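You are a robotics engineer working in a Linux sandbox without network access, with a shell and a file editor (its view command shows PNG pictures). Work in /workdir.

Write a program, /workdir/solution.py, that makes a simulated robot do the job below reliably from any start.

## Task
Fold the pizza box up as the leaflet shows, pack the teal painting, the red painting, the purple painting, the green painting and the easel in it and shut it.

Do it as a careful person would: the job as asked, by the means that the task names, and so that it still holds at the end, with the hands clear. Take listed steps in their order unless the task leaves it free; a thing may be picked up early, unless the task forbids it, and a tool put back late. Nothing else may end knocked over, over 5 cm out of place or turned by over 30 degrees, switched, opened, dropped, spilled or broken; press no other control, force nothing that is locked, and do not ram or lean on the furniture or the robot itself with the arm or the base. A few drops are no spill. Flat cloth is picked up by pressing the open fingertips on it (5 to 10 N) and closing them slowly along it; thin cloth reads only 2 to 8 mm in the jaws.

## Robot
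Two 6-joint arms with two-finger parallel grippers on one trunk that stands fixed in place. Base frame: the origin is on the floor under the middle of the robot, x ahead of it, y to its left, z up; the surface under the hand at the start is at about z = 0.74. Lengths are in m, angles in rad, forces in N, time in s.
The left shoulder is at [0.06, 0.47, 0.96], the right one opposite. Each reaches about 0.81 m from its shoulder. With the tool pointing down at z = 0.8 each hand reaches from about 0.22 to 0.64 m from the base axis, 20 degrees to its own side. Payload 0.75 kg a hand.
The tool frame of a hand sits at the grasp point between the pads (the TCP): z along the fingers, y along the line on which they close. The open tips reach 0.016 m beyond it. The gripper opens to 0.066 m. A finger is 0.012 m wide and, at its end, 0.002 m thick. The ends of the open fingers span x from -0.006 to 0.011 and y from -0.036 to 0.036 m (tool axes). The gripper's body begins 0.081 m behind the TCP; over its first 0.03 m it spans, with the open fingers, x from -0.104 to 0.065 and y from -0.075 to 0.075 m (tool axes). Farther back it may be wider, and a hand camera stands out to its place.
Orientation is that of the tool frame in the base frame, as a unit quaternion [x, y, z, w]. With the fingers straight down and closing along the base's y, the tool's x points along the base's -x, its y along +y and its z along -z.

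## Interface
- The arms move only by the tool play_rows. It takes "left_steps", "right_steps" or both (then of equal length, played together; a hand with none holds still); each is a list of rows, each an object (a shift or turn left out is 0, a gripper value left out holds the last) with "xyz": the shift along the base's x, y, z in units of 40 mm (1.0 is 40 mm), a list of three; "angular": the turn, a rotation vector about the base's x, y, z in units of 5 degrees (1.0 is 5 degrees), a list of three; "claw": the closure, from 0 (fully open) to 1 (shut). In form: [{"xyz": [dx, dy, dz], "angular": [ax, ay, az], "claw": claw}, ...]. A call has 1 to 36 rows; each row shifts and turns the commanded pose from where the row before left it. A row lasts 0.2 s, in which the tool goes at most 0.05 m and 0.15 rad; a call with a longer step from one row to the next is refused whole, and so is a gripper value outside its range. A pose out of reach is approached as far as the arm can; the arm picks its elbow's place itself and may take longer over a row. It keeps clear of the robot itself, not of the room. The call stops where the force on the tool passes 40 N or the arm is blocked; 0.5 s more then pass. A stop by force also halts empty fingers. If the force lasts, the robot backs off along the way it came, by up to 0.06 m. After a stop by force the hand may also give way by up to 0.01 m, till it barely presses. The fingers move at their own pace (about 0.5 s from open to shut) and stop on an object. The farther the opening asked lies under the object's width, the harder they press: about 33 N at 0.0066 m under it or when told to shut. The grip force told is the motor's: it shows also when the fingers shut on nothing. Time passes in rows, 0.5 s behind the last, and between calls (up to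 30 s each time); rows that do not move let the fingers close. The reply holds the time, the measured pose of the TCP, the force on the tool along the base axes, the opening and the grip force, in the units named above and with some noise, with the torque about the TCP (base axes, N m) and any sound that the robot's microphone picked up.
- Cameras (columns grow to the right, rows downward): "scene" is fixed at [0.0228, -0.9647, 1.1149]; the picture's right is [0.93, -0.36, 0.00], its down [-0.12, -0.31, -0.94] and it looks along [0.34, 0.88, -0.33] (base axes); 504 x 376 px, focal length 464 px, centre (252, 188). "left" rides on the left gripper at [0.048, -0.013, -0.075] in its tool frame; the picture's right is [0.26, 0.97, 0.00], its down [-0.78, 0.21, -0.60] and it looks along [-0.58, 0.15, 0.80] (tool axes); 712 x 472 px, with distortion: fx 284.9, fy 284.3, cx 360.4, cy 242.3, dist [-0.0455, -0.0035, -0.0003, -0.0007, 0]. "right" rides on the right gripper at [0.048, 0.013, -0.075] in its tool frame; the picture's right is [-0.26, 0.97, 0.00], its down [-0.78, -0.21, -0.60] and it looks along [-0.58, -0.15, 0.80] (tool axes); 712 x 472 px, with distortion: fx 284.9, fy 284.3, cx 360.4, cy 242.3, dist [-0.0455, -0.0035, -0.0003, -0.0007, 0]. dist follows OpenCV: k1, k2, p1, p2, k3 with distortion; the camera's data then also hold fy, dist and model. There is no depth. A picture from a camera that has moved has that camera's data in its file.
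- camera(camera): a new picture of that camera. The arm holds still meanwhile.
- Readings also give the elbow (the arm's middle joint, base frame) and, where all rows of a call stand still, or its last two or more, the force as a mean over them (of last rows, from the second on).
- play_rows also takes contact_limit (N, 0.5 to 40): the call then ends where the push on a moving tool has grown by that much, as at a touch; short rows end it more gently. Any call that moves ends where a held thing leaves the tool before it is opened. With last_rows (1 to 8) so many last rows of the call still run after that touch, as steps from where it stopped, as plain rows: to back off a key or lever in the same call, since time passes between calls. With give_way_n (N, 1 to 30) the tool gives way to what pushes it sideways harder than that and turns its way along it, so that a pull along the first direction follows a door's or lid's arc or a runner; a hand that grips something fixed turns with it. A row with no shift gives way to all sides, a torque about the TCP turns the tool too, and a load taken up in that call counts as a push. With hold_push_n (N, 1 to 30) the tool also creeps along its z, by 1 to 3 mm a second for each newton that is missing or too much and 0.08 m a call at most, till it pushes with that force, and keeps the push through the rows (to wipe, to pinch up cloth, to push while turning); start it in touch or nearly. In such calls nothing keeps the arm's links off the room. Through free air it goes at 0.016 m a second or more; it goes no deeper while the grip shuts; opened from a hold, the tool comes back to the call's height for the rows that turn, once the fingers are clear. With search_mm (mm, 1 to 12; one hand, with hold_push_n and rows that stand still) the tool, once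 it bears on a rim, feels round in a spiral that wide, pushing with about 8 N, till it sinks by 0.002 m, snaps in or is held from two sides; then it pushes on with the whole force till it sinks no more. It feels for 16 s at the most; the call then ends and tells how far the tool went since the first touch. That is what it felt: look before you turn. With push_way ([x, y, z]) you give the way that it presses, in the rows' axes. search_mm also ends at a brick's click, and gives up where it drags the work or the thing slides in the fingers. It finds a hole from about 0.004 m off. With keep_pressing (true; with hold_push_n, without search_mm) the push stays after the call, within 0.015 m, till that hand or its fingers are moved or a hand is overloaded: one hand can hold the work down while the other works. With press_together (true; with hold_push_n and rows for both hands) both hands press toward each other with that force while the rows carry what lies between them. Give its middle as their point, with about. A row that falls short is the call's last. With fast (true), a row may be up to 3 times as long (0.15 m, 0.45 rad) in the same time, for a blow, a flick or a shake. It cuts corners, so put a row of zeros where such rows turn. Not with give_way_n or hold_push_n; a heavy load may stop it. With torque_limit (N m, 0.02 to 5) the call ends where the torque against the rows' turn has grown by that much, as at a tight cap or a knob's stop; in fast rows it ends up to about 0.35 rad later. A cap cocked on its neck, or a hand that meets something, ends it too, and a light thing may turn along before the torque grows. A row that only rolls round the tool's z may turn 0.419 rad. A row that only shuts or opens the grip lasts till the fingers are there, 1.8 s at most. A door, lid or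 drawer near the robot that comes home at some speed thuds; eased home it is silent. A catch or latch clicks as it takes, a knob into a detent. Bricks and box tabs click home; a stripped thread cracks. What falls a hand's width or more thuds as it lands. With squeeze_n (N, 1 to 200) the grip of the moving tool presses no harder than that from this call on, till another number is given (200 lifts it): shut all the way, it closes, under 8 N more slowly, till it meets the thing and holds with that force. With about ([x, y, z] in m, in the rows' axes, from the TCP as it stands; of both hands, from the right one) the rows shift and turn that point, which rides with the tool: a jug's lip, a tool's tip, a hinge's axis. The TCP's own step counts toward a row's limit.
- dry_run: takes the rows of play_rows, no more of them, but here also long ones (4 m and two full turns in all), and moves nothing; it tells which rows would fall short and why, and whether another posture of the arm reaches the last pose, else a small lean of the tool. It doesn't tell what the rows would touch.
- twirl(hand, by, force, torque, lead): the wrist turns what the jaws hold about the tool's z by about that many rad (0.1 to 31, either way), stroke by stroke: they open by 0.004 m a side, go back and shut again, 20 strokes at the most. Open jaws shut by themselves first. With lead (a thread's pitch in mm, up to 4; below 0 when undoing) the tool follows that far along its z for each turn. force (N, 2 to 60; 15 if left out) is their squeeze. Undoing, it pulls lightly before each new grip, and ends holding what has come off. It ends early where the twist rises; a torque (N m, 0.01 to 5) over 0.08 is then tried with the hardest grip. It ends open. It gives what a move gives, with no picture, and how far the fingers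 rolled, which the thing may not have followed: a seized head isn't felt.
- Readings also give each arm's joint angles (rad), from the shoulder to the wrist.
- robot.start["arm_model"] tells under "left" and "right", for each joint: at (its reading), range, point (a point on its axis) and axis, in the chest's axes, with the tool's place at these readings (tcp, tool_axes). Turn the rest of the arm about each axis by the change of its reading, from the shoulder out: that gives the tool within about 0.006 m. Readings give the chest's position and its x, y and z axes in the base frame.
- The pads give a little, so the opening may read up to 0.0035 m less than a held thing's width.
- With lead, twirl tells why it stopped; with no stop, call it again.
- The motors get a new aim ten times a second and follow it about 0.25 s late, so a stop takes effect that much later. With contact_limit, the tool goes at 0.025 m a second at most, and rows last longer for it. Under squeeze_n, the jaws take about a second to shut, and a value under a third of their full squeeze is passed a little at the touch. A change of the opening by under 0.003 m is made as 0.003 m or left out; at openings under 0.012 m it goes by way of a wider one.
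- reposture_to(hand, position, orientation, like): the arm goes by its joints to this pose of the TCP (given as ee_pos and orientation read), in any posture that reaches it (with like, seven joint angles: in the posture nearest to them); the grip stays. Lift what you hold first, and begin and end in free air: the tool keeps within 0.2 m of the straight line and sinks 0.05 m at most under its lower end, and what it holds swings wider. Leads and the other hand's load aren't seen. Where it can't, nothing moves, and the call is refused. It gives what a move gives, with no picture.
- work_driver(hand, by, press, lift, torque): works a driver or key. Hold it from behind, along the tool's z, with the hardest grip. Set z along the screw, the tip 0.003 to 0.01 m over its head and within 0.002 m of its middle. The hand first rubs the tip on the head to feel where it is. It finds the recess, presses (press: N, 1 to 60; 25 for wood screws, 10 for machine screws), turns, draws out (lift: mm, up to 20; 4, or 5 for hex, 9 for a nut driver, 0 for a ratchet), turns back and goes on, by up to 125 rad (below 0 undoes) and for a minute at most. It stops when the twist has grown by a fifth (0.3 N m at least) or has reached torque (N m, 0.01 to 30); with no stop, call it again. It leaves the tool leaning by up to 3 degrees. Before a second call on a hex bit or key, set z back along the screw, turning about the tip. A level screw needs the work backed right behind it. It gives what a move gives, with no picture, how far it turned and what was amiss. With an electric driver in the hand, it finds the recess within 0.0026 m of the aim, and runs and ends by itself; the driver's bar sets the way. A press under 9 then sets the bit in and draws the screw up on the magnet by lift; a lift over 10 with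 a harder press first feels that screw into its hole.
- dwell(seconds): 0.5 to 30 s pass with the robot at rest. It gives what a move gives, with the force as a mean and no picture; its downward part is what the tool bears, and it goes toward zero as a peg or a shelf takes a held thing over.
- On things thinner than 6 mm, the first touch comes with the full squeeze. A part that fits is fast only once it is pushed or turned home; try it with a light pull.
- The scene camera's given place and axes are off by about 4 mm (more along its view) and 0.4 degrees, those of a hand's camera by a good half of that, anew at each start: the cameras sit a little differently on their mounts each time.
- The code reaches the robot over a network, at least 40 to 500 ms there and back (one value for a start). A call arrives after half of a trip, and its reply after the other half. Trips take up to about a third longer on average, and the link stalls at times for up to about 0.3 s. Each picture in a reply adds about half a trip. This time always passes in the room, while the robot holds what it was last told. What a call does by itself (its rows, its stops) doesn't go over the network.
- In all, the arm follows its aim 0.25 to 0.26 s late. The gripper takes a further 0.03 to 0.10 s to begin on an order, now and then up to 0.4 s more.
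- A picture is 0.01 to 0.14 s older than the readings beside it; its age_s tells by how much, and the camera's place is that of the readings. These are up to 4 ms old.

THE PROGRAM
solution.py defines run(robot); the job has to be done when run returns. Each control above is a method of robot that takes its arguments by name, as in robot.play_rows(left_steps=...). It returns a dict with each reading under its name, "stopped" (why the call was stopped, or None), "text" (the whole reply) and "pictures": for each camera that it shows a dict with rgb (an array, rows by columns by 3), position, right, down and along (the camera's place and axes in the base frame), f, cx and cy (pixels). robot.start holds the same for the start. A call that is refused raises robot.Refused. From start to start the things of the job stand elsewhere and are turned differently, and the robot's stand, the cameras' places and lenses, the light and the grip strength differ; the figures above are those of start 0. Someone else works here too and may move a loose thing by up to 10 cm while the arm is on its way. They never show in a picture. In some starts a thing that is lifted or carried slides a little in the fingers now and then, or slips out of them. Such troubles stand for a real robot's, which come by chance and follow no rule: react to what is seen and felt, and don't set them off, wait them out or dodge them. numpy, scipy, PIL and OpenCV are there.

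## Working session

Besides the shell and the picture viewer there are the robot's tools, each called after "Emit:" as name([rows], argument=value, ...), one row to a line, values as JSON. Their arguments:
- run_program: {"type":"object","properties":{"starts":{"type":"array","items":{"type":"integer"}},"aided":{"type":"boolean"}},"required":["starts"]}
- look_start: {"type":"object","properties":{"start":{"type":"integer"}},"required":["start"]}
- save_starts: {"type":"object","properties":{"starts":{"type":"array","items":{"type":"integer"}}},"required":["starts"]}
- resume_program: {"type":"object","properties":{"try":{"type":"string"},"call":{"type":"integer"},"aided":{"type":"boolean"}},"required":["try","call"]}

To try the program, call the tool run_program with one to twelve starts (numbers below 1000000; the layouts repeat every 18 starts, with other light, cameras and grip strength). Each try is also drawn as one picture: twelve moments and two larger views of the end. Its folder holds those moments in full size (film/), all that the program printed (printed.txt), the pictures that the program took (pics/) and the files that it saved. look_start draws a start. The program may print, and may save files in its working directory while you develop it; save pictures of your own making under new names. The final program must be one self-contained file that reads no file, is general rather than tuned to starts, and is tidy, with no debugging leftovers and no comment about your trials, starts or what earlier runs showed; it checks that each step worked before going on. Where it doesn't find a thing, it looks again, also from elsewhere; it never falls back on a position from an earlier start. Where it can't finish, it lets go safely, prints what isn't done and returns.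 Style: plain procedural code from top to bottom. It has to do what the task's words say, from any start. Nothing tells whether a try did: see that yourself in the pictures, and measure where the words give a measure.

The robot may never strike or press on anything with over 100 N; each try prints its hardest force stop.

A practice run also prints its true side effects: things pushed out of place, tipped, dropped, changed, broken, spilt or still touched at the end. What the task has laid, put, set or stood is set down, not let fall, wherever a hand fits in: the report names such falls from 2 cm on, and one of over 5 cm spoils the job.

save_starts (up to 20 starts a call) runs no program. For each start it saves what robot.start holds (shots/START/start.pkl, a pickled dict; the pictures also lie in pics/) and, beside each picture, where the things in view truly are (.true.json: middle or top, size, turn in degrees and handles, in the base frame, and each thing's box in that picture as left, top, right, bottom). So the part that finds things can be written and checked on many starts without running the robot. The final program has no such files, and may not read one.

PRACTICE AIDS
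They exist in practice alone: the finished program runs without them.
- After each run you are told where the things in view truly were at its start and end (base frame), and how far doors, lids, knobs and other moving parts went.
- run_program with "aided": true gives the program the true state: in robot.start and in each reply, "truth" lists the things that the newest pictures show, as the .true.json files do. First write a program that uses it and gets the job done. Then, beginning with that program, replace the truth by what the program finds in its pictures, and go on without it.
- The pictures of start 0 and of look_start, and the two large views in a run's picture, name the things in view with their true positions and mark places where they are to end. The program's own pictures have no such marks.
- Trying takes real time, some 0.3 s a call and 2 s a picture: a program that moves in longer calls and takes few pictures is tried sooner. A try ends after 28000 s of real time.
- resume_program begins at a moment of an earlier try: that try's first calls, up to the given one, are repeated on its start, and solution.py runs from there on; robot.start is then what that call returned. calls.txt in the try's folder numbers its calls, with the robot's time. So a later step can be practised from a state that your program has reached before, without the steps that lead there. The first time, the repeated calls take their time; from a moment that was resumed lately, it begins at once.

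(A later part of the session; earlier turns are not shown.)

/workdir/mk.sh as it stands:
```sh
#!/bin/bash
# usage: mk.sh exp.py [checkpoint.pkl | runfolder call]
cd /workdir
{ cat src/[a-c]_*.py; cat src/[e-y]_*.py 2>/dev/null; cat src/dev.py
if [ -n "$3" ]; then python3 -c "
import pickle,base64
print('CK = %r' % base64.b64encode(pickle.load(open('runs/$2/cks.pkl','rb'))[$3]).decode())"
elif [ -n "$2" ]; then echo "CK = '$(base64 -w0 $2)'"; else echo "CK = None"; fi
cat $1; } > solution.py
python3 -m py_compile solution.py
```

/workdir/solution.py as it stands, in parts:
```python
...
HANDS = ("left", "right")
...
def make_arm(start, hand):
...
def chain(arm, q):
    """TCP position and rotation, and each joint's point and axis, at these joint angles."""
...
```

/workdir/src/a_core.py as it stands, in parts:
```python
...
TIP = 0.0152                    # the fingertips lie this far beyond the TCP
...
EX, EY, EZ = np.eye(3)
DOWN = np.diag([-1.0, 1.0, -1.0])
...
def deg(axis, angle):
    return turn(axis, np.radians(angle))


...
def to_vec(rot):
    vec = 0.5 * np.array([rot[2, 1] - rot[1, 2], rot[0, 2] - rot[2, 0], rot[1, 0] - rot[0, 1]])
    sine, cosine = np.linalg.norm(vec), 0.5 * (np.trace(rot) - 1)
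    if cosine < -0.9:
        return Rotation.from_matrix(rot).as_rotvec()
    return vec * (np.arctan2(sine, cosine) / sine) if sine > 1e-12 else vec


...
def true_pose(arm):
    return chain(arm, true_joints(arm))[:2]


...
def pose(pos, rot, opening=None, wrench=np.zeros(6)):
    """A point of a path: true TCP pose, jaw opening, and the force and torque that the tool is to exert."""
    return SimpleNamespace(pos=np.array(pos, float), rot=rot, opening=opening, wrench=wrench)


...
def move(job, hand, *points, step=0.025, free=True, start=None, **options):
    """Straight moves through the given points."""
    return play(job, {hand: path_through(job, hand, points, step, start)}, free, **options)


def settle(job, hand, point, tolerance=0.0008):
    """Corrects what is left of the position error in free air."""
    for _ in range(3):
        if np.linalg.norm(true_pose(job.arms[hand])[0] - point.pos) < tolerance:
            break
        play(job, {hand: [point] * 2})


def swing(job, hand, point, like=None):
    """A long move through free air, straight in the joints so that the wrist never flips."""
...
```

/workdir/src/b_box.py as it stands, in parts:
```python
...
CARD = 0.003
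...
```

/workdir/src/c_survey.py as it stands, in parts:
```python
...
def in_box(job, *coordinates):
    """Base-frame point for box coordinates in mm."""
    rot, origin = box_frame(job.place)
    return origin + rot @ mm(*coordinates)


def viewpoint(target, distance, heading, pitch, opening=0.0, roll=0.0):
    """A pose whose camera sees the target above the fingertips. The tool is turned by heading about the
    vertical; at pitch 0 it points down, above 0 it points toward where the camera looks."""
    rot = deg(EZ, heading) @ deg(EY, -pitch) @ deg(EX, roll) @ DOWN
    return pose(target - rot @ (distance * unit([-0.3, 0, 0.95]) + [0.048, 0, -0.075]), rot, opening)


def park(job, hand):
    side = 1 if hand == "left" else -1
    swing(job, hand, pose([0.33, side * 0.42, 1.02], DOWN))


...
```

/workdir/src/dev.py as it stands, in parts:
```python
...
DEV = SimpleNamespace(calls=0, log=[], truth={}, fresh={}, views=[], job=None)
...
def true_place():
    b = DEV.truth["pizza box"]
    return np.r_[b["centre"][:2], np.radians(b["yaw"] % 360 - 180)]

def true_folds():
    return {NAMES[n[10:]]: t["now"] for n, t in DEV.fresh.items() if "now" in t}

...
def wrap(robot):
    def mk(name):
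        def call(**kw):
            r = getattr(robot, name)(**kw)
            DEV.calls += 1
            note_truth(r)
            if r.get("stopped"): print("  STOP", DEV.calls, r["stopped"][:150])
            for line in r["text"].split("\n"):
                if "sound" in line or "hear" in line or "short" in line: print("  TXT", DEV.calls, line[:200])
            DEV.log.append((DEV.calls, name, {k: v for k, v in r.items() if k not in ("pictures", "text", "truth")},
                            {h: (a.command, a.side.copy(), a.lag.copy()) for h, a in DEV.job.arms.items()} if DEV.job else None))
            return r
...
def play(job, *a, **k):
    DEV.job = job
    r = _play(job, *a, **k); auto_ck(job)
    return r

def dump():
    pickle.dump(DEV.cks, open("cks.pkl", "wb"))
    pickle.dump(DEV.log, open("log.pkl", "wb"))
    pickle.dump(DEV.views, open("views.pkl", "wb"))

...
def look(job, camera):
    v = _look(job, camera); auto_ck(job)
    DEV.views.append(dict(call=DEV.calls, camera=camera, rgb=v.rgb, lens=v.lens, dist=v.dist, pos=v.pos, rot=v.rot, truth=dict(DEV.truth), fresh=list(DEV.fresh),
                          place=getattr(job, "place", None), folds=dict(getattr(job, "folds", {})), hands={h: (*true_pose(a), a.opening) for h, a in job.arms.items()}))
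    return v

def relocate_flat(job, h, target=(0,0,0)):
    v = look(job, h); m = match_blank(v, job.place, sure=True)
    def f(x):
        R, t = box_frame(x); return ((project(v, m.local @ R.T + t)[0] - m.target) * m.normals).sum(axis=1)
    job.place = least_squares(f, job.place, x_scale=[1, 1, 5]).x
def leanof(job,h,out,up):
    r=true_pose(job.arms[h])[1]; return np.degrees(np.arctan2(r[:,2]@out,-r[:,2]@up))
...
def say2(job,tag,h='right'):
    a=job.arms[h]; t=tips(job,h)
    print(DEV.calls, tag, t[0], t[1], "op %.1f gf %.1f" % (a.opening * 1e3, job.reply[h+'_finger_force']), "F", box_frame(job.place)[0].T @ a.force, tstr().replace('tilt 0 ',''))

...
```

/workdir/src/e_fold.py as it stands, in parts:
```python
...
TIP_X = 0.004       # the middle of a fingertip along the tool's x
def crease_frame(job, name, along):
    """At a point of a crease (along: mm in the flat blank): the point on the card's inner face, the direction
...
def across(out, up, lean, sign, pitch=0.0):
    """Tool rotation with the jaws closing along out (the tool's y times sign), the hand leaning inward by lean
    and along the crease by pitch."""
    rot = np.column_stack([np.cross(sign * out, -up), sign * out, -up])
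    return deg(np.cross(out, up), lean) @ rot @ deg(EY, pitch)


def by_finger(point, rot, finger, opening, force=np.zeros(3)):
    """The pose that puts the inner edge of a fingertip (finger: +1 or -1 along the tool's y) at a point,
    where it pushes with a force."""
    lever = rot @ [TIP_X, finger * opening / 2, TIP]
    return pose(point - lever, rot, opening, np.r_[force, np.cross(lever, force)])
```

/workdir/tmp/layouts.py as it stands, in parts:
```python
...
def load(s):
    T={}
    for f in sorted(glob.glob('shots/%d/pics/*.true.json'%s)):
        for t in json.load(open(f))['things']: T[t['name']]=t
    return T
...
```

View /workdir/tmp/b.png

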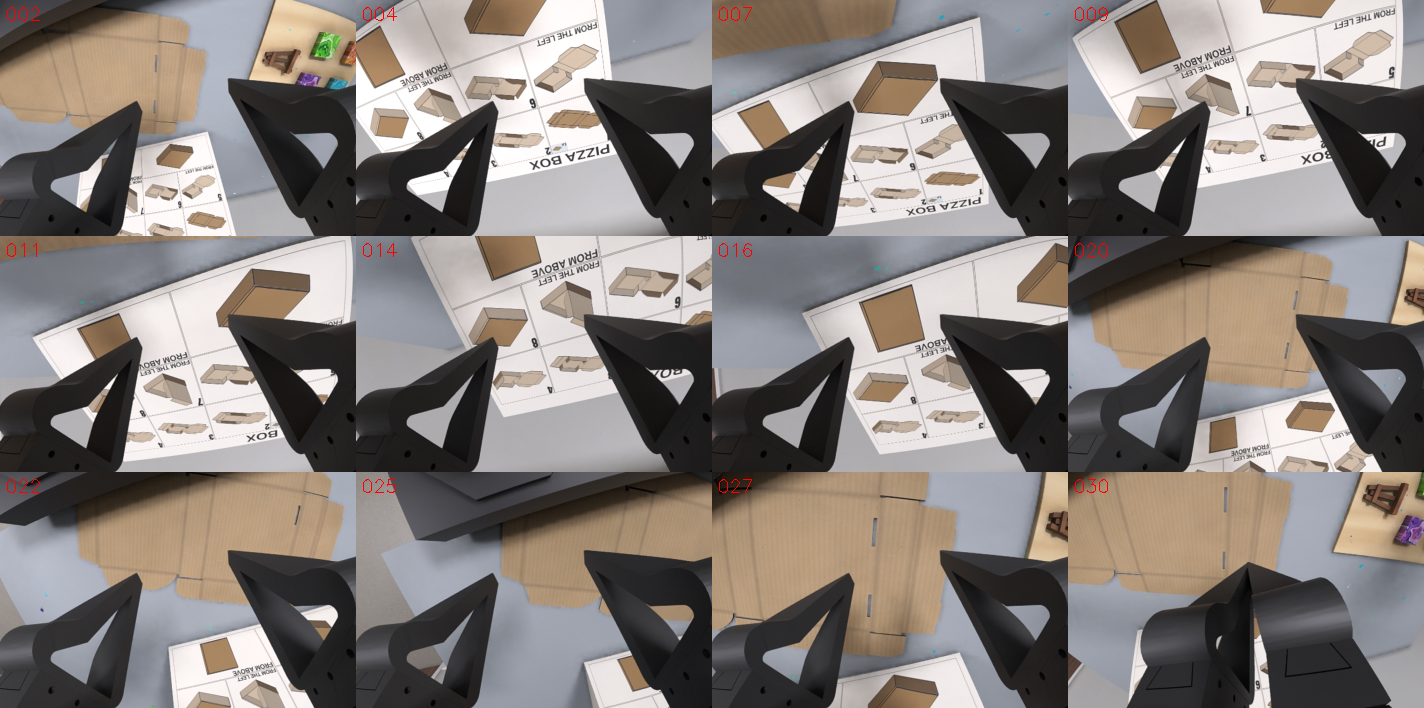

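View /workdir/tmp/layouts.png

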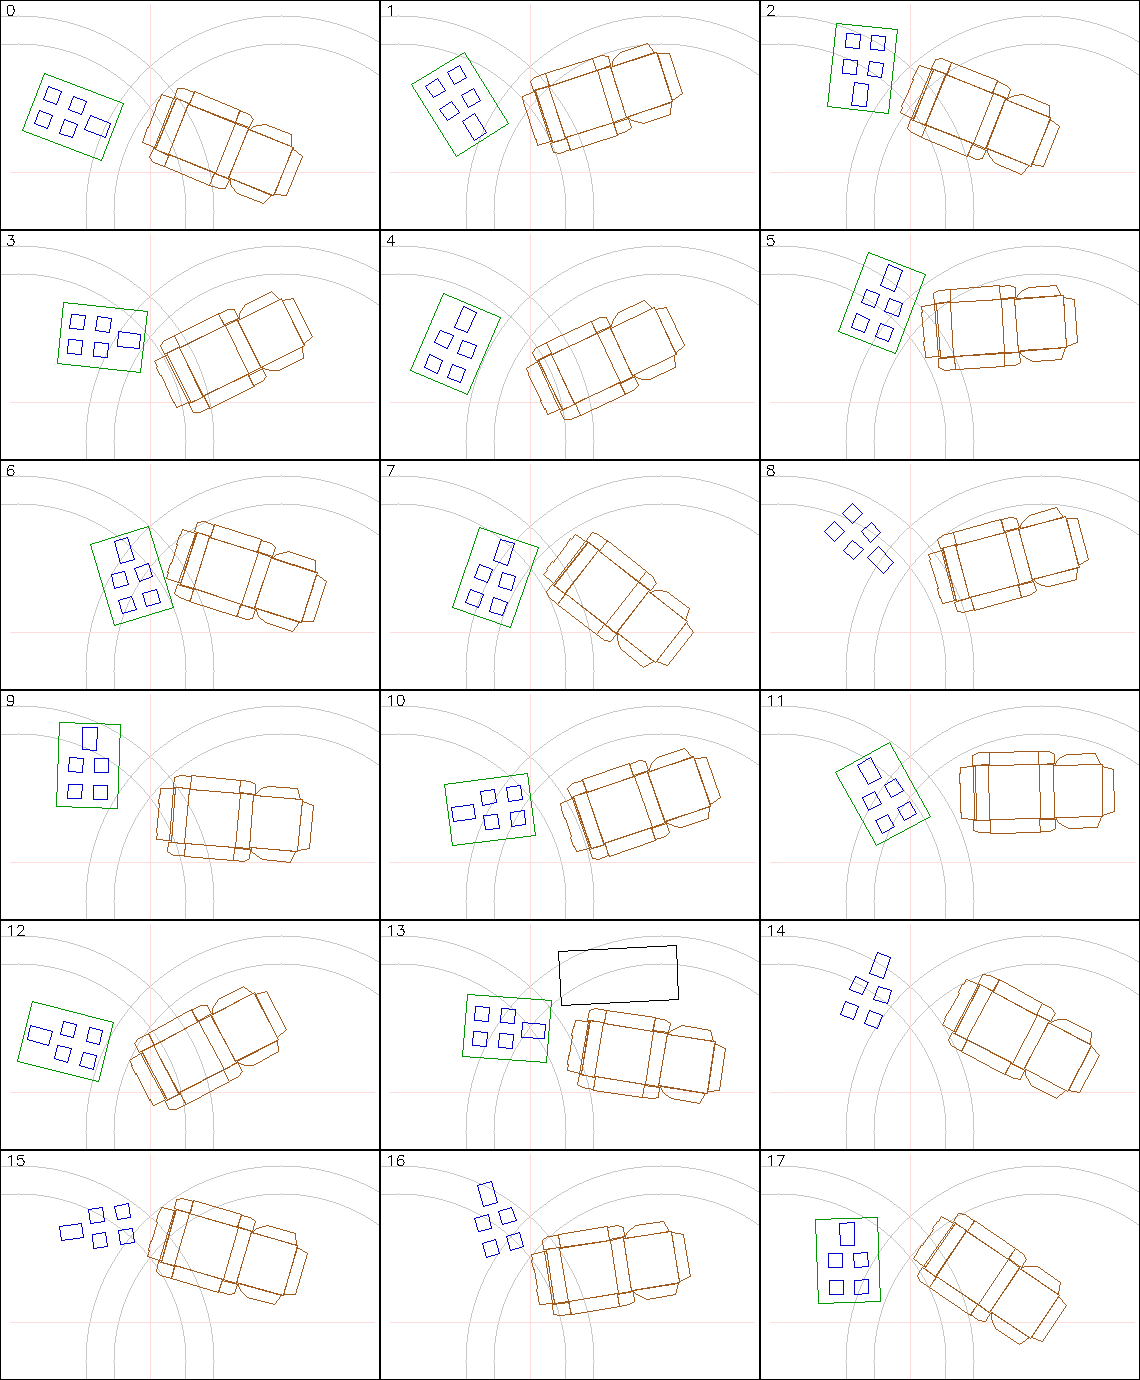

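```bash
cd /workdir && cat dev/x6.py && cat dev/x1.py | head -40
```

```text
def trial(job,h,name,sign,width,F,inset,sq,l0,leans,along=0):
    arm=job.arms[h]; print('--',name,F,inset,sq,l0)
    c,out,up=crease_frame(job,name,along)
    swing(job,h,by_finger(c+0.1*up,across(out,up,0,sign),-sign,0.066)); relocate_flat(job,h)
    c,out,up=crease_frame(job,name,along)
    A=c-inset*out
    R=across(out,up,l0,sign); op=min(width+inset+0.004,0.066)
    p=by_finger(A+0.008*up,R,-sign,op); move(job,h,p); settle(job,h,p)
    move(job,h,by_finger(A,R,-sign,op),by_finger(A,R,-sign,op,-F*up),step=0.004,free=False); say2(job,'down')
    p=by_finger(A,R,-sign,op,-F*up); p.opening=0
    play(job,{h:[p]*3},free=False,squeeze_n=sq); say2(job,'squeeze')
    op=arm.opening; A=true_pose(arm)[0]+true_pose(arm)[1]@[TIP_X,-sign*op/2,TIP]; last=l0
    for l in leans:
        P=[by_finger(A,across(out,up,k,sign),-sign,op,-F*up) for k in np.linspace(last,l,int(abs(l-last)/5)+2)[1:]]; last=l
        for q in P: q.opening=0
        play(job,{h:P},free=False); say2(job,'lean %g'%l)
        if arm.opening<op-0.012: break
    op=arm.opening
    q=by_finger(A+0.002*up,across(out,up,l,sign),-sign,op+0.01); move(job,h,by_finger(A,across(out,up,l,sign),-sign,op),q,start=by_finger(A,across(out,up,l,sign),-sign,op,-F*up),step=0.004,free=False); say2(job,'open')
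    move(job,h,by_finger(A+0.002*up,across(out,up,15,sign),-sign,0.066),by_finger(A+0.1*up,across(out,up,10,sign),-sign,0.066)); say2(job,'up')
def run(robot):
    job = make_job(wrap(robot)); DEV.job=job; h='right'
    survey(job); checkpoint(job,'cal')
    L=(1,4,7,10,13,16,20,25,32,40)
    for a in ((('near side',1,0.0482,18,0.004,12,-3.5,L)),('far side',-1,0.0482,18,0.008,9,-3.5,L),('flap',-1,0.0407,18,0.004,12,-4,L,20)):
        try: trial(job,h,*a)
        except Failed as e: print(e)
    dump()

def run(robot):
    job = make_job(wrap(robot)); t0=time.time()
    survey(job)
    print('place',job.place*1e3,true_place()*1e3,[ (m.count,round(m.share,2)) for _,m in job.matches],time.time()-t0)
    print(np.degrees(job.arms['right'].flaw[:8])*10,job.arms['right'].flaw[8:]*1e3)
    park(job,'right')
    for x, y, distance, heading, pitch, roll in ((0,100,0.3,-60,10,0),(0,120,0.24,-100,20,0),(0,120,0.22,-20,10,-25),(0,130,0.22,-70,35,0),(0,150,0.24,-130,10,20),(0,150,0.22,20,0,-30)):
        print(calibrate_from(job,'left',viewpoint(in_box(job,x,y,0),distance,heading,pitch,roll=roll)))
    print(np.degrees(job.arms['left'].flaw[:8])*10,job.arms['left'].flaw[8:]*1e3)
    park(job,'left')
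    checkpoint(job,'cal')
    rng=np.random.default_rng(0)
    swing(job,'right',pose([0.38,-0.2,0.86],DOWN))
    for k in range(12):
        pt=pose(np.array([0.38,-0.2,0.86])+rng.normal(size=3)*[0.03,0.003][k%2],from_vec(rng.normal(size=3)*0.2)@DOWN) if k%2==0 else pose(pt.pos+rng.normal(size=3)*0.003,pt.rot)
        move(job,'right',pt); e=true_pose(job.arms['right'])[0]-pt.pos; c=DEV.calls
        settle(job,'right',pt); print(e*1e3,(true_pose(job.arms['right'])[0]-pt.pos)*1e3,DEV.calls-c)
    # gripper portraits
    swing(job,'right',pose([0.36,-0.08,0.88],DOWN,0.066))
    swing(job,'left',viewpoint(np.array([0.36,-0.08,0.95]),0.27,-90,62,opening=0.066))
    for hd,op in((0,0.066),(90,0.066),(90,0.0),(180-20,0.0),(-90,0.03)):
        swing(job,'right',pose([0.36,-0.08,0.88],deg(EZ,hd)@DOWN,op)); look(job,'left'); look(job,'right')
    dump()
```

```bash
cd /workdir && cat > dev/x8.py <<'E'

def corner(width,inset,th):
    t=np.radians(th); return np.array([width*np.cos(t)+0.0015*np.sin(t)+inset,width*np.sin(t)-0.0015*np.cos(t)-0.0015])
def jaw_at(width,inset,th,lam):
    l=np.radians(lam); v=corner(width,inset,th)
    return v@[np.cos(l),np.sin(l)]-max(v@[-np.sin(l),np.cos(l)],0)*0.087
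def ratchet(job,h,name,sign,width,F=18,inset=0.012,sq=12,l0=-2.7,along=0):
    arm=job.arms[h]; print('--',name,F,inset,sq,l0)
    c,out,up=crease_frame(job,name,along)
    swing(job,h,by_finger(c+0.1*up,across(out,up,0,sign),-sign,0.066)); relocate_flat(job,h)
    c,out,up=crease_frame(job,name,along)
    A=c-inset*out
    at=lambda l,op,f,z=0: by_finger(A+z*up,across(out,up,l,sign),-sign,op,-f*up)
    op=min(width+inset+0.004,0.066)
    move(job,h,at(l0,op,0,0.008)); settle(job,h,at(l0,op,0,0.008))
    move(job,h,at(l0,op,0),at(l0,op,F),step=0.004,free=False); say2(job,'down')
    def shut(P):
        for q in P: q.opening=0
        return P
    def release(l,th):
        op=arm.opening; o2=min(0.066,jaw_at(width,inset,0.66*(th-11)-4,0)+0.004)
        move(job,h,at(l,op,4),at(l*0.7,o2,4),at(0,o2,4),start=at(l,op,F),step=0.006,free=False); say2(job,'rest')
    play(job,{h:shut([at(l0,op-0.003,F)]*3)},free=False,squeeze_n=sq); say2(job,'squeeze')
    op=arm.opening; A=true_pose(arm)[0]+true_pose(arm)[1]@[TIP_X,-sign*op/2,TIP]; inset=(c-A)@out
    play(job,{h:shut([at(k,op,F) for k in np.linspace(l0,36,12)[1:]])},free=False); say2(job,'lean')
    release(36,45)
    F=14
    op=jaw_at(width,inset,20,0)
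    move(job,h,at(0,arm.opening,F),step=0.004,free=False,squeeze_n=8)
    play(job,{h:shut([at(0,op,F)]*3)},free=False); say2(job,'squeeze'); op=arm.opening
    play(job,{h:shut([at(k,op-0.004*k/36,F) for k in np.linspace(0,36,11)[1:]])},free=False); say2(job,'lean')
    release(36,61)
    th=33; op=jaw_at(width,inset,th,0)
    move(job,h,at(0,op+0.002,F),step=0.004,free=False,squeeze_n=12)
    goal=102; l=20; P=[]
    for k in np.linspace(0,1,20):
        lk=l*min(1,k*2.5); P.append(at(lk,max(jaw_at(width,inset,th+k*(goal-th),lk),0.009),F))
    play(job,{h:P},free=False); say2(job,'goal')
    release(l,goal)
    move(job,h,at(0,0.05,0,0.005),at(0,0.05,0,0.08),step=0.01); say2(job,'up')
def on_panel(job,name,angle,along,reach,sign,opening,press=0.0,pitch=0):
    c,out,up=crease_frame(job,name,along); c=c-up*CARD/2
    rot=across(out,up,angle-90,sign,pitch)
    d=np.cos(np.radians(angle))*out+np.sin(np.radians(angle))*up
    lever=rot@[TIP_X,0,TIP]; f=-press*EZ
    return pose(c+reach*d-lever,rot,opening,np.r_[f,np.cross(lever-reach*d,f)])
def overbend(job,h,name,sign,width,goal,along=0):
    arm=job.arms[h]; look(job,h); job.place=true_place(); th=true_folds()[name]
    a0=max(th+15,75); reach=width-0.018
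    at=lambda a,op,r=reach,f=0: on_panel(job,name,a,along,r,sign,op,f)
    move(job,h,at(a0,0.045,width+0.02)); move(job,h,at(a0,0.045),step=0.01); say2(job,'around')
    play(job,{h:[at(a0,0)]*5},free=False,squeeze_n=30); say2(job,'pinch')
    last=a0
    for a in [x for x in (100,115,125,135,142,148) if x<=goal]:
        play(job,{h:[at(k,0,f=4) for k in np.linspace(last,a,int((a-last)/4)+2)[1:]]},free=False); say2(job,'bend %d lean %.0f'%(a,leanof(job,h,*crease_frame(job,name,along)[1:]))); last=a
    play(job,{h:[at(k,0) for k in np.linspace(last,90,12)[1:]]},free=False); say2(job,'back')
    play(job,{h:[at(90,0.03)]*2},free=False); say2(job,'open')
    move(job,h,at(90,0.03,0.1)); say2(job,'up')
def experiment(job):
    h='right'; print(np.degrees(job.arms[h].limits))
    ratchet(job,h,'near side',1,0.0482)
    overbend(job,h,'near side',1,0.0482,148)
    swing(job,h,viewpoint(in_box(job,-60,0,0),0.25,60,10)); look(job,h)
E
./mk.sh dev/x8.py runs/016_start5/ck_cal.pkl
```

```text
(no output)
```

Emit:
resume_program(try="016_start5", call=20, aided=true)

```text
start 5: the program ran to its end; ended at 104 s after 27 calls; force stops 2, the hardest at 49 N; side effects: none; picture: runs/020_start5/film.png
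truly, at the start (base frame, m): pizza box middle [0.465, -0.241, 0.741], turned -176.0 degrees; teal painting middle [0.482, 0.176, 0.757], turned -111.0 degrees; pizza box inside top [0.465, -0.243, 0.743], turned -176.0 degrees; red painting middle [0.449, 0.092, 0.757], turned -110.0 degrees; purple painting middle [0.57, 0.142, 0.757], turned -112.0 degrees; green painting middle [0.538, 0.058, 0.757], turned -109.0 degrees; easel middle [0.643, 0.066, 0.758], turned -111.0 degrees; pizza box right front ear middle [0.336, -0.133, 0.741], turned to -0.0 degrees (shut 90.0, open 0.0); pizza box right side middle [0.344, -0.25, 0.741], turned to 0.0 degrees (shut 90.0, open 0.0); pizza box front wall middle [0.456, -0.125, 0.741], turned to -0.0 degrees (shut 90.0, open 0.0); pizza box wall top middle [0.454, -0.098, 0.741], turned to -0.0 degrees (shut 90.0, open 0.0); pizza box inner wall middle [0.452, -0.071, 0.741], turned to 0.0 degrees (shut 90.0, open 0.0); mini painting board middle [0.554, 0.1, 0.744], turned -111.0 degrees; pizza box right back ear middle [0.353, -0.365, 0.741], turned to 0.0 degrees (shut 90.0, open 0.0); pizza box back wall middle [0.474, -0.356, 0.741], turned to -0.0 degrees (shut 90.0, open 0.0); pizza box left front ear middle [0.576, -0.115, 0.741], turned to -0.0 degrees (shut 90.0, open 0.0)
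truly, at the end (base frame, m): pizza box middle [0.485, -0.241, 0.742], turned -176.0 degrees; teal painting middle [0.482, 0.176, 0.757], turned -111.0 degrees; pizza box inside top [0.485, -0.243, 0.743], turned -176.0 degrees; red painting middle [0.449, 0.092, 0.757], turned -110.0 degrees; purple painting middle [0.57, 0.142, 0.757], turned -112.0 degrees; green painting middle [0.538, 0.058, 0.757], turned -109.0 degrees; easel middle [0.643, 0.066, 0.758], turned -111.0 degrees; pizza box right side middle [0.366, -0.249, 0.749], turned to 17.4 degrees (shut 90.0, open 0.0); pizza box right front ear middle [0.358, -0.132, 0.749], turned to -0.0 degrees (shut 90.0, open 0.0); pizza box front wall middle [0.477, -0.126, 0.742], turned to 0.4 degrees (shut 90.0, open 0.0); pizza box wall top middle [0.475, -0.098, 0.742], turned to -0.0 degrees (shut 90.0, open 0.0); pizza box right back ear middle [0.373, -0.364, 0.749], turned to 0.0 degrees (shut 90.0, open 0.0); pizza box back wall middle [0.493, -0.357, 0.742], turned to -0.0 degrees (shut 90.0, open 0.0); pizza box inner wall middle [0.473, -0.072, 0.742], turned to -0.0 degrees (shut 90.0, open 0.0); pizza box left side middle [0.605, -0.233, 0.742], turned to -0.0 degrees (shut 90.0, open 0.0); pizza box left front ear middle [0.597, -0.116, 0.742], turned to 0.0 degrees (shut 90.0, open 0.0)
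truly, parts that move: pizza box right front ear turns from 90 (shut) to 0 (open) degrees: -0 at the start, -0 to -0 on the way, -0 at the end; pizza box right side turns from 90 (shut) to 0 (open) degrees: 0 at the start, 0 to 59 on the way, 17.4 at the end; pizza box front wall turns from 90 (shut) to 0 (open) degrees: -0 at the start, -0 to 0.4 on the way, 0.4 at the end; pizza box wall top turns from 90 (shut) to 0 (open) degrees: -0 at the start, -0 to -0 on the way, -0 at the end; pizza box inner wall turns from 90 (shut) to 0 (open) degrees: 0 at the start, 0 to 0 on the way, -0 at the end; pizza box right back ear turns from 90 (shut) to 0 (open) degrees: 0 at the start, 0 to 0 on the way, 0 at the end; pizza box back wall turns from 90 (shut) to 0 (open) degrees: -0 at the start, -0 to 0.5 on the way, -0 at the end; pizza box left front ear turns from 90 (shut) to 0 (open) degrees: -0 at the start, -0 to -0 on the way, 0 at the end
04.   70.]
 [   2.  178.]
 [-175.  175.]
 [-105.  126.]
 [-175.  175.]]
-- near side 18 0.012 12 -2.7
27 down [-84.7  -1.2   3.2] [-149.1   -1.     0.2] op 64.5 gf 0.1 F [ 0.6 -0.2 24.7] box 465 -241 741 yaw 4 | 
28 squeeze [-89.6  -1.4   2.7] [-145.3   -1.2    0.4] op 55.8 gf 9.6 F [-5.7 -2.6 26.2] box 463 -241 741 yaw 5 | 
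29 lean [-89.1  -1.    3.2] [-131.8   -1.    33.1] op 52.1 gf 9.6 F [-11.9  -6.2  30.8] box 463 -241 741 yaw 5 | ns=44
  STOP 30 stopped in row 2 (right hand): the force on the tool passed its limit at 49 N (the readings are from after the stop); the commanded pose is now the me
30 rest [-90.8  -0.8   4.4] [-137.    -0.5   38.2] op 57.3 gf 0.1 F [ 2.8  0.5 -2.4] box 464 -241 741 yaw 5 | ns=17
32 squeeze [-90.1  -0.6   2.8] [-141.9   -0.8    2.6] op 51.8 gf 6.1 F [-9.6 -5.  28.8] box 464 -240 741 yaw 5 | ns=17
33 lean [-89.6  -0.5   3.2] [-128.4   -0.9   30.9] op 47.7 gf 8.7 F [-14.   -5.9  32.6] box 464 -240 741 yaw 5 | ns=59
34 rest [-89.5   0.1   3.1] [-143.1   -0.     2.9] op 53.6 gf 3.1 F [1.8 1.9 5.6] box 466 -240 742 yaw 5 | ns=7
  STOP 36 stopped in row 10 (right hand): the force on the tool passed its limit at 40 N (the readings are from after the stop); the commanded pose is now the m
36 goal [-90.9   0.5   3.1] [-137.8    0.1   18.2] op 49.3 gf 2.3 F [1.8 1.  3.7] box 468 -240 741 yaw 4 | ns=26
37 rest [-90.7   0.3   3.7] [-128.2    0.3    3.6] op 37.5 gf 4.7 F [2.9 1.6 3.7] box 480 -240 744 yaw 4 tilt 2 | ns=7
38 up [-90.5  -2.4  80.6] [-140.4   -2.1   80.3] op 49.9 gf 0.1 F [ 0.6  0.1 -5.7] box 485 -241 742 yaw 4 | ns=17
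41 around [-82.9   0.1  36.3] [-126.     0.1   24.9] op 44.6 gf 0.0 F [-2.8 -3.   3.6] box 485 -241 742 yaw 4 | ns=17
42 pinch [-104.6    0.2   30.7] [-104.6    0.2   30.7] op 0.0 gf 24.3 F [-5.  -3.5  1.5] box 485 -241 742 yaw 4 | ns=17
43 bend 100 lean 10 [-92.9  -2.4  26.8] [-92.9  -2.4  26.8] op 0.0 gf 24.0 F [-6.7 -3.3  1.7] box 485 -241 742 yaw 4 | ns=17
44 bend 115 lean 25 [-84.3  -1.8  24. ] [-84.3  -1.8  24. ] op 0.0 gf 24.2 F [-8.3 -3.4  1.8] box 485 -241 742 yaw 4 | ns=17
45 bend 125 lean 35 [-79.4  -1.9  20.7] [-79.4  -1.9  20.7] op 0.0 gf 24.7 F [-9.9 -2.9  3.7] box 485 -241 742 yaw 4 | ns=17
46 bend 135 lean 44 [-74.6  -2.   16.2] [-74.6  -2.   16.2] op 0.0 gf 25.0 F [-12.1  -4.3   2.7] box 485 -241 742 yaw 4 | ns=17
47 bend 142 lean 51 [-72.8  -2.3  13. ] [-72.8  -2.3  13. ] op 0.0 gf 24.6 F [-13.3  -5.5   4.4] box 485 -241 742 yaw 4 | ns=17
FAILED the right arm cannot reach [ 0.4 -0.2  0.8]
```

```bash
cd /workdir && tail -5 runs/018_start5/calls.txt | cut -c1-150; python3 - <<'E'
import pickle,numpy as np
L=pickle.load(open('runs/018_start5/log.pkl','rb'))
d,calls,tr=pickle.load(open('runs/016_start5/ck_cal.pkl','rb'))
e=[l for l in L if l[0]==51][0]
a=d['arms']['right']; a.command,a.side,a.lag=e[3]['right']; a.claw=1-e[2]['right_opening']/0.066; a.aim=a.anchor=None
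pickle.dump((d,51,tr),open('tmp/ck51.pkl','wb')); print(e[1])
E
sed -i "s/^    ratchet(job,h,'near side',1,0.0482)$//" dev/x8.py; ./mk.sh dev/x8.py tmp/ck51.pkl
```

```text
49 164.7 s play_rows
50 180.4 s dwell
51 196.2 s dwell
52 198.9 s play_rows
53 199.1 s camera
dwell
```

Emit:
resume_program(try="018_start5", call=51, aided=true)

```text
start 5: the program ran to its end; ended at 210 s after 9 calls; force stops 0; side effects: art box right side is still touched; picture: runs/021_start5/film.png
truly, at the start (base frame, m): pizza box middle [0.465, -0.241, 0.741], turned -176.0 degrees; teal painting middle [0.482, 0.176, 0.757], turned -111.0 degrees; pizza box inside top [0.465, -0.243, 0.743], turned -176.0 degrees; red painting middle [0.449, 0.092, 0.757], turned -110.0 degrees; purple painting middle [0.57, 0.142, 0.757], turned -112.0 degrees; green painting middle [0.538, 0.058, 0.757], turned -109.0 degrees; easel middle [0.643, 0.066, 0.758], turned -111.0 degrees; pizza box right front ear middle [0.336, -0.133, 0.741], turned to -0.0 degrees (shut 90.0, open 0.0); pizza box right side middle [0.344, -0.25, 0.741], turned to 0.0 degrees (shut 90.0, open 0.0); pizza box front wall middle [0.456, -0.125, 0.741], turned to -0.0 degrees (shut 90.0, open 0.0); pizza box wall top middle [0.454, -0.098, 0.741], turned to -0.0 degrees (shut 90.0, open 0.0); pizza box inner wall middle [0.452, -0.071, 0.741], turned to 0.0 degrees (shut 90.0, open 0.0); mini painting board middle [0.554, 0.1, 0.744], turned -111.0 degrees; pizza box right back ear middle [0.353, -0.365, 0.741], turned to 0.0 degrees (shut 90.0, open 0.0); pizza box back wall middle [0.474, -0.356, 0.741], turned to -0.0 degrees (shut 90.0, open 0.0); pizza box left front ear middle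 [0.576, -0.115, 0.741], turned to -0.0 degrees (shut 90.0, open 0.0)
truly, at the end (base frame, m): pizza box middle [0.467, -0.239, 0.741], turned -175.0 degrees; teal painting middle [0.482, 0.176, 0.757], turned -111.0 degrees; pizza box inside top [0.467, -0.241, 0.743], turned -175.0 degrees; red painting middle [0.449, 0.092, 0.757], turned -110.0 degrees; purple painting middle [0.57, 0.142, 0.757], turned -112.0 degrees; green painting middle [0.538, 0.058, 0.757], turned -109.0 degrees; easel middle [0.643, 0.066, 0.758], turned -111.0 degrees; pizza box right side middle [0.389, -0.246, 0.758], turned to 138.5 degrees (shut 90.0, open 0.0); pizza box right front ear middle [0.377, -0.13, 0.759], turned to -3.5 degrees (shut 90.0, open 0.0); pizza box front wall middle [0.457, -0.124, 0.742], turned to 0.0 degrees (shut 90.0, open 0.0); pizza box wall top middle [0.454, -0.097, 0.742], turned to -0.0 degrees (shut 90.0, open 0.0); pizza box right back ear middle [0.399, -0.361, 0.759], turned to -3.5 degrees (shut 90.0, open 0.0); pizza box back wall middle [0.478, -0.355, 0.742], turned to 0.0 degrees (shut 90.0, open 0.0); pizza box inner wall middle [0.452, -0.07, 0.742], turned to -0.0 degrees (shut 90.0, open 0.0); pizza box left side middle [0.587, -0.228, 0.742], turned to 0.0 degrees (shut 90.0, open 0.0); pizza box left front ear middle [0.577, -0.111, 0.742], turned to 0.0 degrees (shut 90.0, open 0.0)
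truly, parts that move: pizza box right front ear turns from 90 (shut) to 0 (open) degrees: -0 at the start, -3.5 to -0 on the way, -3.5 at the end; pizza box right side turns from 90 (shut) to 0 (open) degrees: 0 at the start, 0 to 138.5 on the way, 138.5 at the end; pizza box front wall turns from 90 (shut) to 0 (open) degrees: -0 at the start, -0 to -0 on the way, 0 at the end; pizza box wall top turns from 90 (shut) to 0 (open) degrees: -0 at the start, -0 to -0 on the way, -0 at the end; pizza box inner wall turns from 90 (shut) to 0 (open) degrees: 0 at the start, 0 to 0 on the way, -0 at the end; pizza box right back ear turns from 90 (shut) to 0 (open) degrees: 0 at the start, -3.5 to 0 on the way, -3.5 at the end; pizza box back wall turns from 90 (shut) to 0 (open) degrees: -0 at the start, -0 to -0 on the way, 0 at the end; pizza box left front ear turns from 90 (shut) to 0 (open) degrees: -0 at the start, -0 to -0 on the way, 0 at the end
[[-175.  175.]
 [-104.   70.]
 [   2.  178.]
 [-175.  175.]
 [-105.  126.]
 [-175.  175.]]
54 around [-82.5   0.2  36. ] [-126.     0.1   24.5] op 45.0 gf 0.0 F [-4.9 -3.2  3. ] box 475 -239 742 yaw 4 | ns=60
55 pinch [-98.4  -0.2  33.9] [-100.6   -0.2   33.3] op 2.2 gf 32.9 F [2.7 0.7 6.4] box 472 -239 741 yaw 4 | ns=70
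56 bend 100 lean 9 [-83.3  -0.8  35.3] [-85.1  -0.7  35.6] op 1.9 gf 33.1 F [-3.  -2.6 11.9] box 471 -239 741 yaw 5 | ns=97
57 bend 115 lean 23 [-74.5  -0.7  32.5] [-76.2  -0.7  33.3] op 1.9 gf 33.6 F [-2.7 -2.  11.1] box 471 -239 741 yaw 5 | ns=112
58 bend 125 lean 33 [-70.9  -1.4  29.3] [-72.5  -1.4  30.4] op 1.9 gf 32.7 F [-1.5 -1.7 12.5] box 469 -239 741 yaw 5 | ns=122
59 bend 135 lean 44 [-68.1  -1.7  25.1] [-69.5  -1.7  26.4] op 1.9 gf 32.5 F [-3.1 -3.3 12.8] box 467 -239 741 yaw 5 | ns=133
60 bend 142 lean 51 [-66.2  -1.8  22.5] [-67.4  -1.8  24. ] op 1.9 gf 33.2 F [-5.3 -3.5 14. ] box 467 -239 741 yaw 5 | nbe=-3 nfe=-3 ns=138
FAILED the right arm cannot reach [ 0.4 -0.2  0.8]
```

```bash
cd /workdir && cat > dev/x9.py <<'E'

def dry(job,h,path):
    arm=job.arms[h]; last=arm.command; rows=[]
    for p in path:
        rows.append({"xyz":((p.pos-last[0])/0.04).tolist(),"angular":(np.degrees(to_vec(p.rot@last[1].T))/5).tolist()}); last=(p.pos,p.rot)
    return job.robot.dry_run(**{h+"_steps":rows})
def experiment(job):
    import re
    park(job,'left'); park(job,'right')
    first=True
    for h,ys in (('right',(0.0,-0.1,-0.2,-0.3,-0.4,-0.5,-0.6,-0.7)),('left',(0.3,0.2,0.1,0,-0.1))):
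      for nm,rot in (('down',DOWN),('h90',deg(EZ,90)@DOWN),('h-90',deg(EZ,-90)@DOWN),('h90 lean to robot 25',deg(EY,-25)@deg(EZ,90)@DOWN),('h90 lean to robot 55',deg(EY,-55)@deg(EZ,90)@DOWN)):
        out=[]
        for y in ys:
            xs=np.arange(0.48,0.13,-0.01)
            r=dry(job,h,[pose([x,y,0.76],rot) for x in xs])
            if first: print(r['text'][:900], [k for k in r]); first=False
            t=r['text']; m=re.search(r'[Rr]ows? (\d+)',t)
            out.append('%s%s'%(int(round(xs[int(m.group(1))-1]*100)) if m and 'short' in t else '-', 'b' if 'body' in t else ''))
            DEV.views.append((h,nm,y,t))
        print(h,nm,out)
E
./mk.sh dev/x9.py; sed -i 's/if "sound" in line or "hear" in line or "short" in line:/if name != "dry_run" and ("sound" in line or "hear" in line or "short" in line):/' src/dev.py; ./mk.sh dev/x9.py
```

```text
(no output)
```

Emit:
run_program(starts=[13], aided=true)

```text
start 13: the program ran to its end; ended at 14 s after 67 calls; force stops 0; side effects: none; picture: runs/022_start13/film.png
truly, at the start (base frame, m): pizza box middle [0.336, -0.337, 0.741], turned 171.0 degrees; teal painting middle [0.479, 0.173, 0.757], turned 176.0 degrees; pizza box inside top [0.336, -0.339, 0.743], turned 171.0 degrees; red painting middle [0.389, 0.18, 0.757], turned 176.0 degrees; purple painting middle [0.471, 0.078, 0.757], turned 174.0 degrees; green painting middle [0.382, 0.085, 0.757], turned 178.0 degrees; easel middle [0.419, -0.013, 0.758], turned 176.0 degrees; box leaflet middle [0.617, -0.317, 0.873], turned -87.0 degrees; pizza box left side middle [0.456, -0.355, 0.741], turned to 0.0 degrees (shut 90.0, open 0.0); pizza box left front ear middle [0.473, -0.239, 0.741], turned to -0.0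 degrees (shut 90.0, open 0.0); pizza box left back ear middle [0.438, -0.469, 0.741], turned to 0.0 degrees (shut 90.0, open 0.0); mini painting board middle [0.427, 0.082, 0.744], turned 176.0 degrees; pizza box front wall middle [0.353, -0.223, 0.741], turned to -0.0 degrees (shut 90.0, open 0.0); pizza box back wall middle [0.319, -0.452, 0.741], turned to -0.0 degrees (shut 90.0, open 0.0); pizza box wall top middle [0.357, -0.196, 0.741], turned to -0.0 degrees (shut 90.0, open 0.0); pizza box inner wall middle [0.361, -0.169, 0.741], turned to 0.0 degrees (shut 90.0, open 0.0)
truly, at the end (base frame, m): pizza box middle [0.336, -0.337, 0.741], turned 171.0 degrees; teal painting middle [0.479, 0.173, 0.757], turned 176.0 degrees; pizza box inside top [0.336, -0.339, 0.743], turned 171.0 degrees; red painting middle [0.389, 0.18, 0.757], turned 176.0 degrees; purple painting middle [0.471, 0.078, 0.757], turned 174.0 degrees; green painting middle [0.382, 0.085, 0.757], turned 178.0 degrees; easel middle [0.419, -0.013, 0.758], turned 176.0 degrees; pizza box back wall middle [0.319, -0.452, 0.741], turned to -0.0 degrees (shut 90.0, open 0.0); pizza box left back ear middle [0.438, -0.469, 0.741], turned to 0.0 degrees (shut 90.0, open 0.0); pizza box right back ear middle [0.2, -0.434, 0.741], turned to 0.0 degrees (shut 90.0, open 0.0); pizza box left side middle [0.456, -0.355, 0.741], turned to 0.0 degrees (shut 90.0, open 0.0); pizza box lid middle [0.303, -0.561, 0.741], turned to 0.0 degrees (shut 90.0, open 0.0); pizza box right side middle [0.217, -0.32, 0.741], turned to 0.0 degrees (shut 90.0, open 0.0); pizza box left lid wing middle [0.412, -0.581, 0.741], turned to 0.0 degrees (shut 90.0, open 0.0); pizza box right lid wing middle [0.193, -0.548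, 0.741], turned to 0.0 degrees (shut 90.0, open 0.0); pizza box front wall middle [0.353, -0.223, 0.741], turned to -0.0 degrees (shut 90.0, open 0.0)
truly, parts that move: pizza box left side turns from 90 (shut) to 0 (open) degrees: 0 at the start, 0 to 0 on the way, 0 at the end; pizza box left front ear turns from 90 (shut) to 0 (open) degrees: -0 at the start, -0 to -0 on the way, -0 at the end; pizza box left back ear turns from 90 (shut) to 0 (open) degrees: 0 at the start, 0 to 0 on the way, 0 at the end; pizza box front wall turns from 90 (shut) to 0 (open) degrees: -0 at the start, -0 to -0 on the way, -0 at the end; pizza box back wall turns from 90 (shut) to 0 (open) degrees: -0 at the start, -0 to -0 on the way, -0 at the end; pizza box wall top turns from 90 (shut) to 0 (open) degrees: -0 at the start, -0 to -0 on the way, -0 at the end; pizza box inner wall turns from 90 (shut) to 0 (open) degrees: 0 at the start, 0 to 0 on the way, 0 at the end; pizza box left lid wing turns from 90 (shut) to 0 (open) degrees: 0 at the start, 0 to 0 on the way, 0 at the end
right hand would fall short: row 1, 2, 3, 4, 5, 26, 27, 28, 29, 30, 31, 32, 33, 34, 35 (row 1: joint 2 at its end (1 is at the shoulder); short by 0.036 m and 0.0 rad; no clear posture reaches the last pose from here) ['stopped', 'text', 'right hand would fall short', 'truth', 'pictures']
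right down ['48', '23b', '23b', '23b', '23b', '23b', '23b', '-']
right h90 ['48', '25b', '25b', '25b', '25b', '25b', '25b', '-']
right h-90 ['48', '25b', '25b', '25b', '25b', '25b', '25b', '-']
right h90 lean to robot 25 ['28b', '28b', '28b', '28b', '28b', '43', '42', '41']
right h90 lean to robot 55 ['34b', '34b', '33b', '33b', '34b', '48', '48', '48']
left down ['23b', '23b', '23b', '48', '48']
left h90 ['25b', '25b', '25b', '48', '48']
left h-90 ['25b', '25b', '25b', '48', '48']
left h90 lean to robot 25 ['42', '40', '37', '33', '48']
left h90 lean to robot 55 ['48', '48', '48', '48', '48']
```

```bash
cd /workdir && python3 - <<'E'
import pickle
for h,nm,y,t in pickle.load(open('runs/022_start13/views.pkl','rb')):
    if 'lean' in nm or y in(-0.3,): print(h,nm,y,t.split('short:')[-1][:20],'...',t[t.find('(row'):][:220])
E
python3 - <<'E'
import sys; sys.path.insert(0,'/workdir')
from solution import *
s=pickle.load(open('/workdir/shots/0/start.pkl','rb'))
for h in HANDS:
    a=make_arm(s,h); p,r,pts,ax=chain(a,np.zeros(6)); print(h,np.degrees(a.limits).T); print(pts*1e3,ax,p*1e3,r)
E
```

```text
right down -0.3  row 26, 27, 28, 29, ... (row 26: the arm would meet the robot's body; short by 0.009 m and 0.0 rad; no clear posture reaches the last pose from here)
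right h90 -0.3  row 24, 25, 26, 27, ... (row 24: the arm would meet the robot's body; short by 0.005 m and 0.0 rad; no clear posture reaches the last pose from here)
right h-90 -0.3  row 24, 25, 26, 27, ... (row 24: the arm would meet the robot's body; short by 0.005 m and 0.0 rad; no clear posture reaches the last pose from here)
right h90 lean to robot 25 0.0  row 21, 22, 23, 24, ... (row 21: the arm would meet the robot's body; short by 0.009 m and 0.0 rad; no clear posture reaches the last pose from here)
right h90 lean to robot 25 -0.1  row 21, 22, 23, 24, ... (row 21: the arm would meet the robot's body; short by 0.009 m and 0.0 rad; no clear posture reaches the last pose from here)
right h90 lean to robot 25 -0.2  row 21, 22, 23, 24, ... (row 21: the arm would meet the robot's body; short by 0.009 m and 0.0 rad; no clear posture reaches the last pose from here)
right h90 lean to robot 25 -0.3  row 21, 22, 23, 24, ... (row 21: the arm would meet the robot's body; short by 0.009 m and 0.0 rad; no clear posture reaches the last pose from here)
right h90 lean to robot 25 -0.4  row 21, 22, 23, 24, ... (row 21: the arm would meet the robot's body; short by 0.009 m and 0.0 rad; no clear posture reaches the last pose from here)
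right h90 lean to robot 25 -0.5  row 6, 7, 8, 9, 10, ... (row 6: joint 6 at its end (1 is at the shoulder); short by 0.011 m and 0.0 rad; no clear posture reaches the last pose from here)
right h90 lean to robot 25 -0.6  row 7, 8, 9, 10, 11 ... (row 7: joint 6 at its end (1 is at the shoulder); short by 0.012 m and 0.017 rad; no clear posture reaches the last pose from here)
right h90 lean to robot 25 -0.7  row 8, 9, 10, 11, 1 ... (row 8: joint 6 at its end (1 is at the shoulder); short by 0.011 m and 0.0 rad; no clear posture reaches the last pose from here; it does with the tool turned by [0.0, 0.262, 0.0] rad about the base axes)
right h90 lean to robot 55 0.0  row 15, 16, 17, 18, ... (row 15: the arm would meet the robot's body; short by 0.007 m and 0.0 rad; no clear posture reaches the last pose from here)
right h90 lean to robot 55 -0.1  row 15, 16, 17, 18, ... (row 15: the arm would meet the robot's body; short by 0.005 m and 0.0 rad; no clear posture reaches the last pose from here)
right h90 lean to robot 55 -0.2  row 16, 17, 18, 19, ... (row 16: the arm would meet the robot's body; short by 0.009 m and 0.0 rad; no clear posture reaches the last pose from here)
right h90 lean to robot 55 -0.3  row 16, 17, 18, 19, ... (row 16: the arm would meet the robot's body; short by 0.005 m and 0.0 rad; no clear posture reaches the last pose from here)
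right h90 lean to robot 55 -0.4  row 15, 16, 17, 18, ... (row 15: the arm would meet the robot's body; short by 0.007 m and 0.0 rad; no clear posture reaches the last pose from here)
right h90 lean to robot 55 -0.5  row 1, 2, 3, 4, 5,  ... (row 1: joint 4 at its end (1 is at the shoulder); short by 0.026 m and 0.157 rad; no clear posture reaches the last pose from here)
right h90 lean to robot 55 -0.6  row 1, 2, 3, 4, 5,  ... (row 1: the arm can't take that pose from this posture; short by 0.124 m and 0.628 rad; no clear posture reaches the last pose from here)
right h90 lean to robot 55 -0.7  row 1, 2, 3, 4, 5,  ... (row 1: the arm can't take that pose from this posture; short by 0.158 m and 0.681 rad; no clear posture reaches the last pose from here; it does with the tool turned by [0.105, 0.192, 0.157] rad about the base axes)
left h90 lean to robot 25 0.3  row 7, 8, 9, 10, 11 ... (row 7: joint 6 at its end (1 is at the shoulder); short by 0.007 m and 0.0 rad; no clear posture reaches the last pose from here)
left h90 lean to robot 25 0.2  row 9, 10, 11, 12,  ... (row 9: joint 6 at its end (1 is at the shoulder); short by 0.009 m and 0.017 rad; no clear posture reaches the last pose from here)
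left h90 lean to robot 25 0.1  row 12, 13, 14, 15, ... (row 12: joint 6 at its end (1 is at the shoulder); short by 0.012 m and 0.017 rad; no clear posture reaches the last pose from here)
left h90 lean to robot 25 0  row 16, 17, 18, 19, ... (row 16: joint 6 at its end (1 is at the shoulder); short by 0.011 m and 0.017 rad; no clear posture reaches the last pose from here)
left h90 lean to robot 25 -0.1  row 1, 2, 3, 4, 5,  ... (row 1: joint 2 at its end (1 is at the shoulder); short by 0.068 m and 0.175 rad; no clear posture reaches the last pose from here)
left h90 lean to robot 55 0.3  row 1, 2, 3, 4, 5,  ... (row 1: the arm can't take that pose from this posture; short by 0.124 m and 0.681 rad; no clear posture reaches the last pose from here)
left h90 lean to robot 55 0.2  row 1, 2, 3, 4, 5,  ... (row 1: joint 6 at its end (1 is at the shoulder); short by 0.126 m and 0.593 rad; no clear posture reaches the last pose from here)
left h90 lean to robot 55 0.1  row 1, 2, 3, 4, 5,  ... (row 1: joint 6 at its end (1 is at the shoulder); short by 0.135 m and 0.541 rad; no clear posture reaches the last pose from here)
left h90 lean to robot 55 0  row 1, 2, 3, 4, 5,  ... (row 1: joint 6 at its end (1 is at the shoulder); short by 0.139 m and 0.471 rad; no clear posture reaches the last pose from here)
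left h90 lean to robot 55 -0.1  row 1, 2, 3, 4, 5,  ... (row 1: joint 6 at its end (1 is at the shoulder); short by 0.091 m and 0.279 rad; no clear posture reaches the last pose from here)
left [[-175. -104.    2. -175. -105. -175.]
 [ 175.   70.  178.  175.  126.  175.]]
[[  59.8  470.1  912. ]
 [  59.8  470.1  960. ]
 [ 119.4  470.1 1260. ]
 [ 119.4  470.1 1460. ]
 [ 119.4  470.1 1560.1]
 [ 119.4  470.1 1664.8]] [[ 0.  0. -1.]
 [ 0.  1.  0.]
 [ 0.  1.  0.]
 [ 0.  0. -1.]
 [-0.  1. -0.]
 [ 0. -0. -1.]] [ 119.4  470.1 1759.8] [[ 1.  0. -0.]
 [-0.  1.  0.]
 [ 0. -0.  1.]]
right [[-175. -104.    2. -175. -105. -175.]
 [ 175.   70.  178.  175.  126.  175.]]
[[  59.8 -469.9  911.9]
 [  59.8 -469.9  960. ]
 [ 119.3 -469.9 1260. ]
 [ 119.4 -469.9 1460. ]
 [ 119.3 -469.9 1560. ]
 [ 119.3 -469.9 1664.7]] [[ 0.  0.  1.]
 [-0.  1.  0.]
 [-0.  1.  0.]
 [ 0. -0.  1.]
 [ 0.  1. -0.]
 [ 0. -0.  1.]] [ 119.3 -469.9 1759.7] [[ 1. -0. -0.]
 [ 0.  1.  0.]
 [ 0. -0.  1.]]
```

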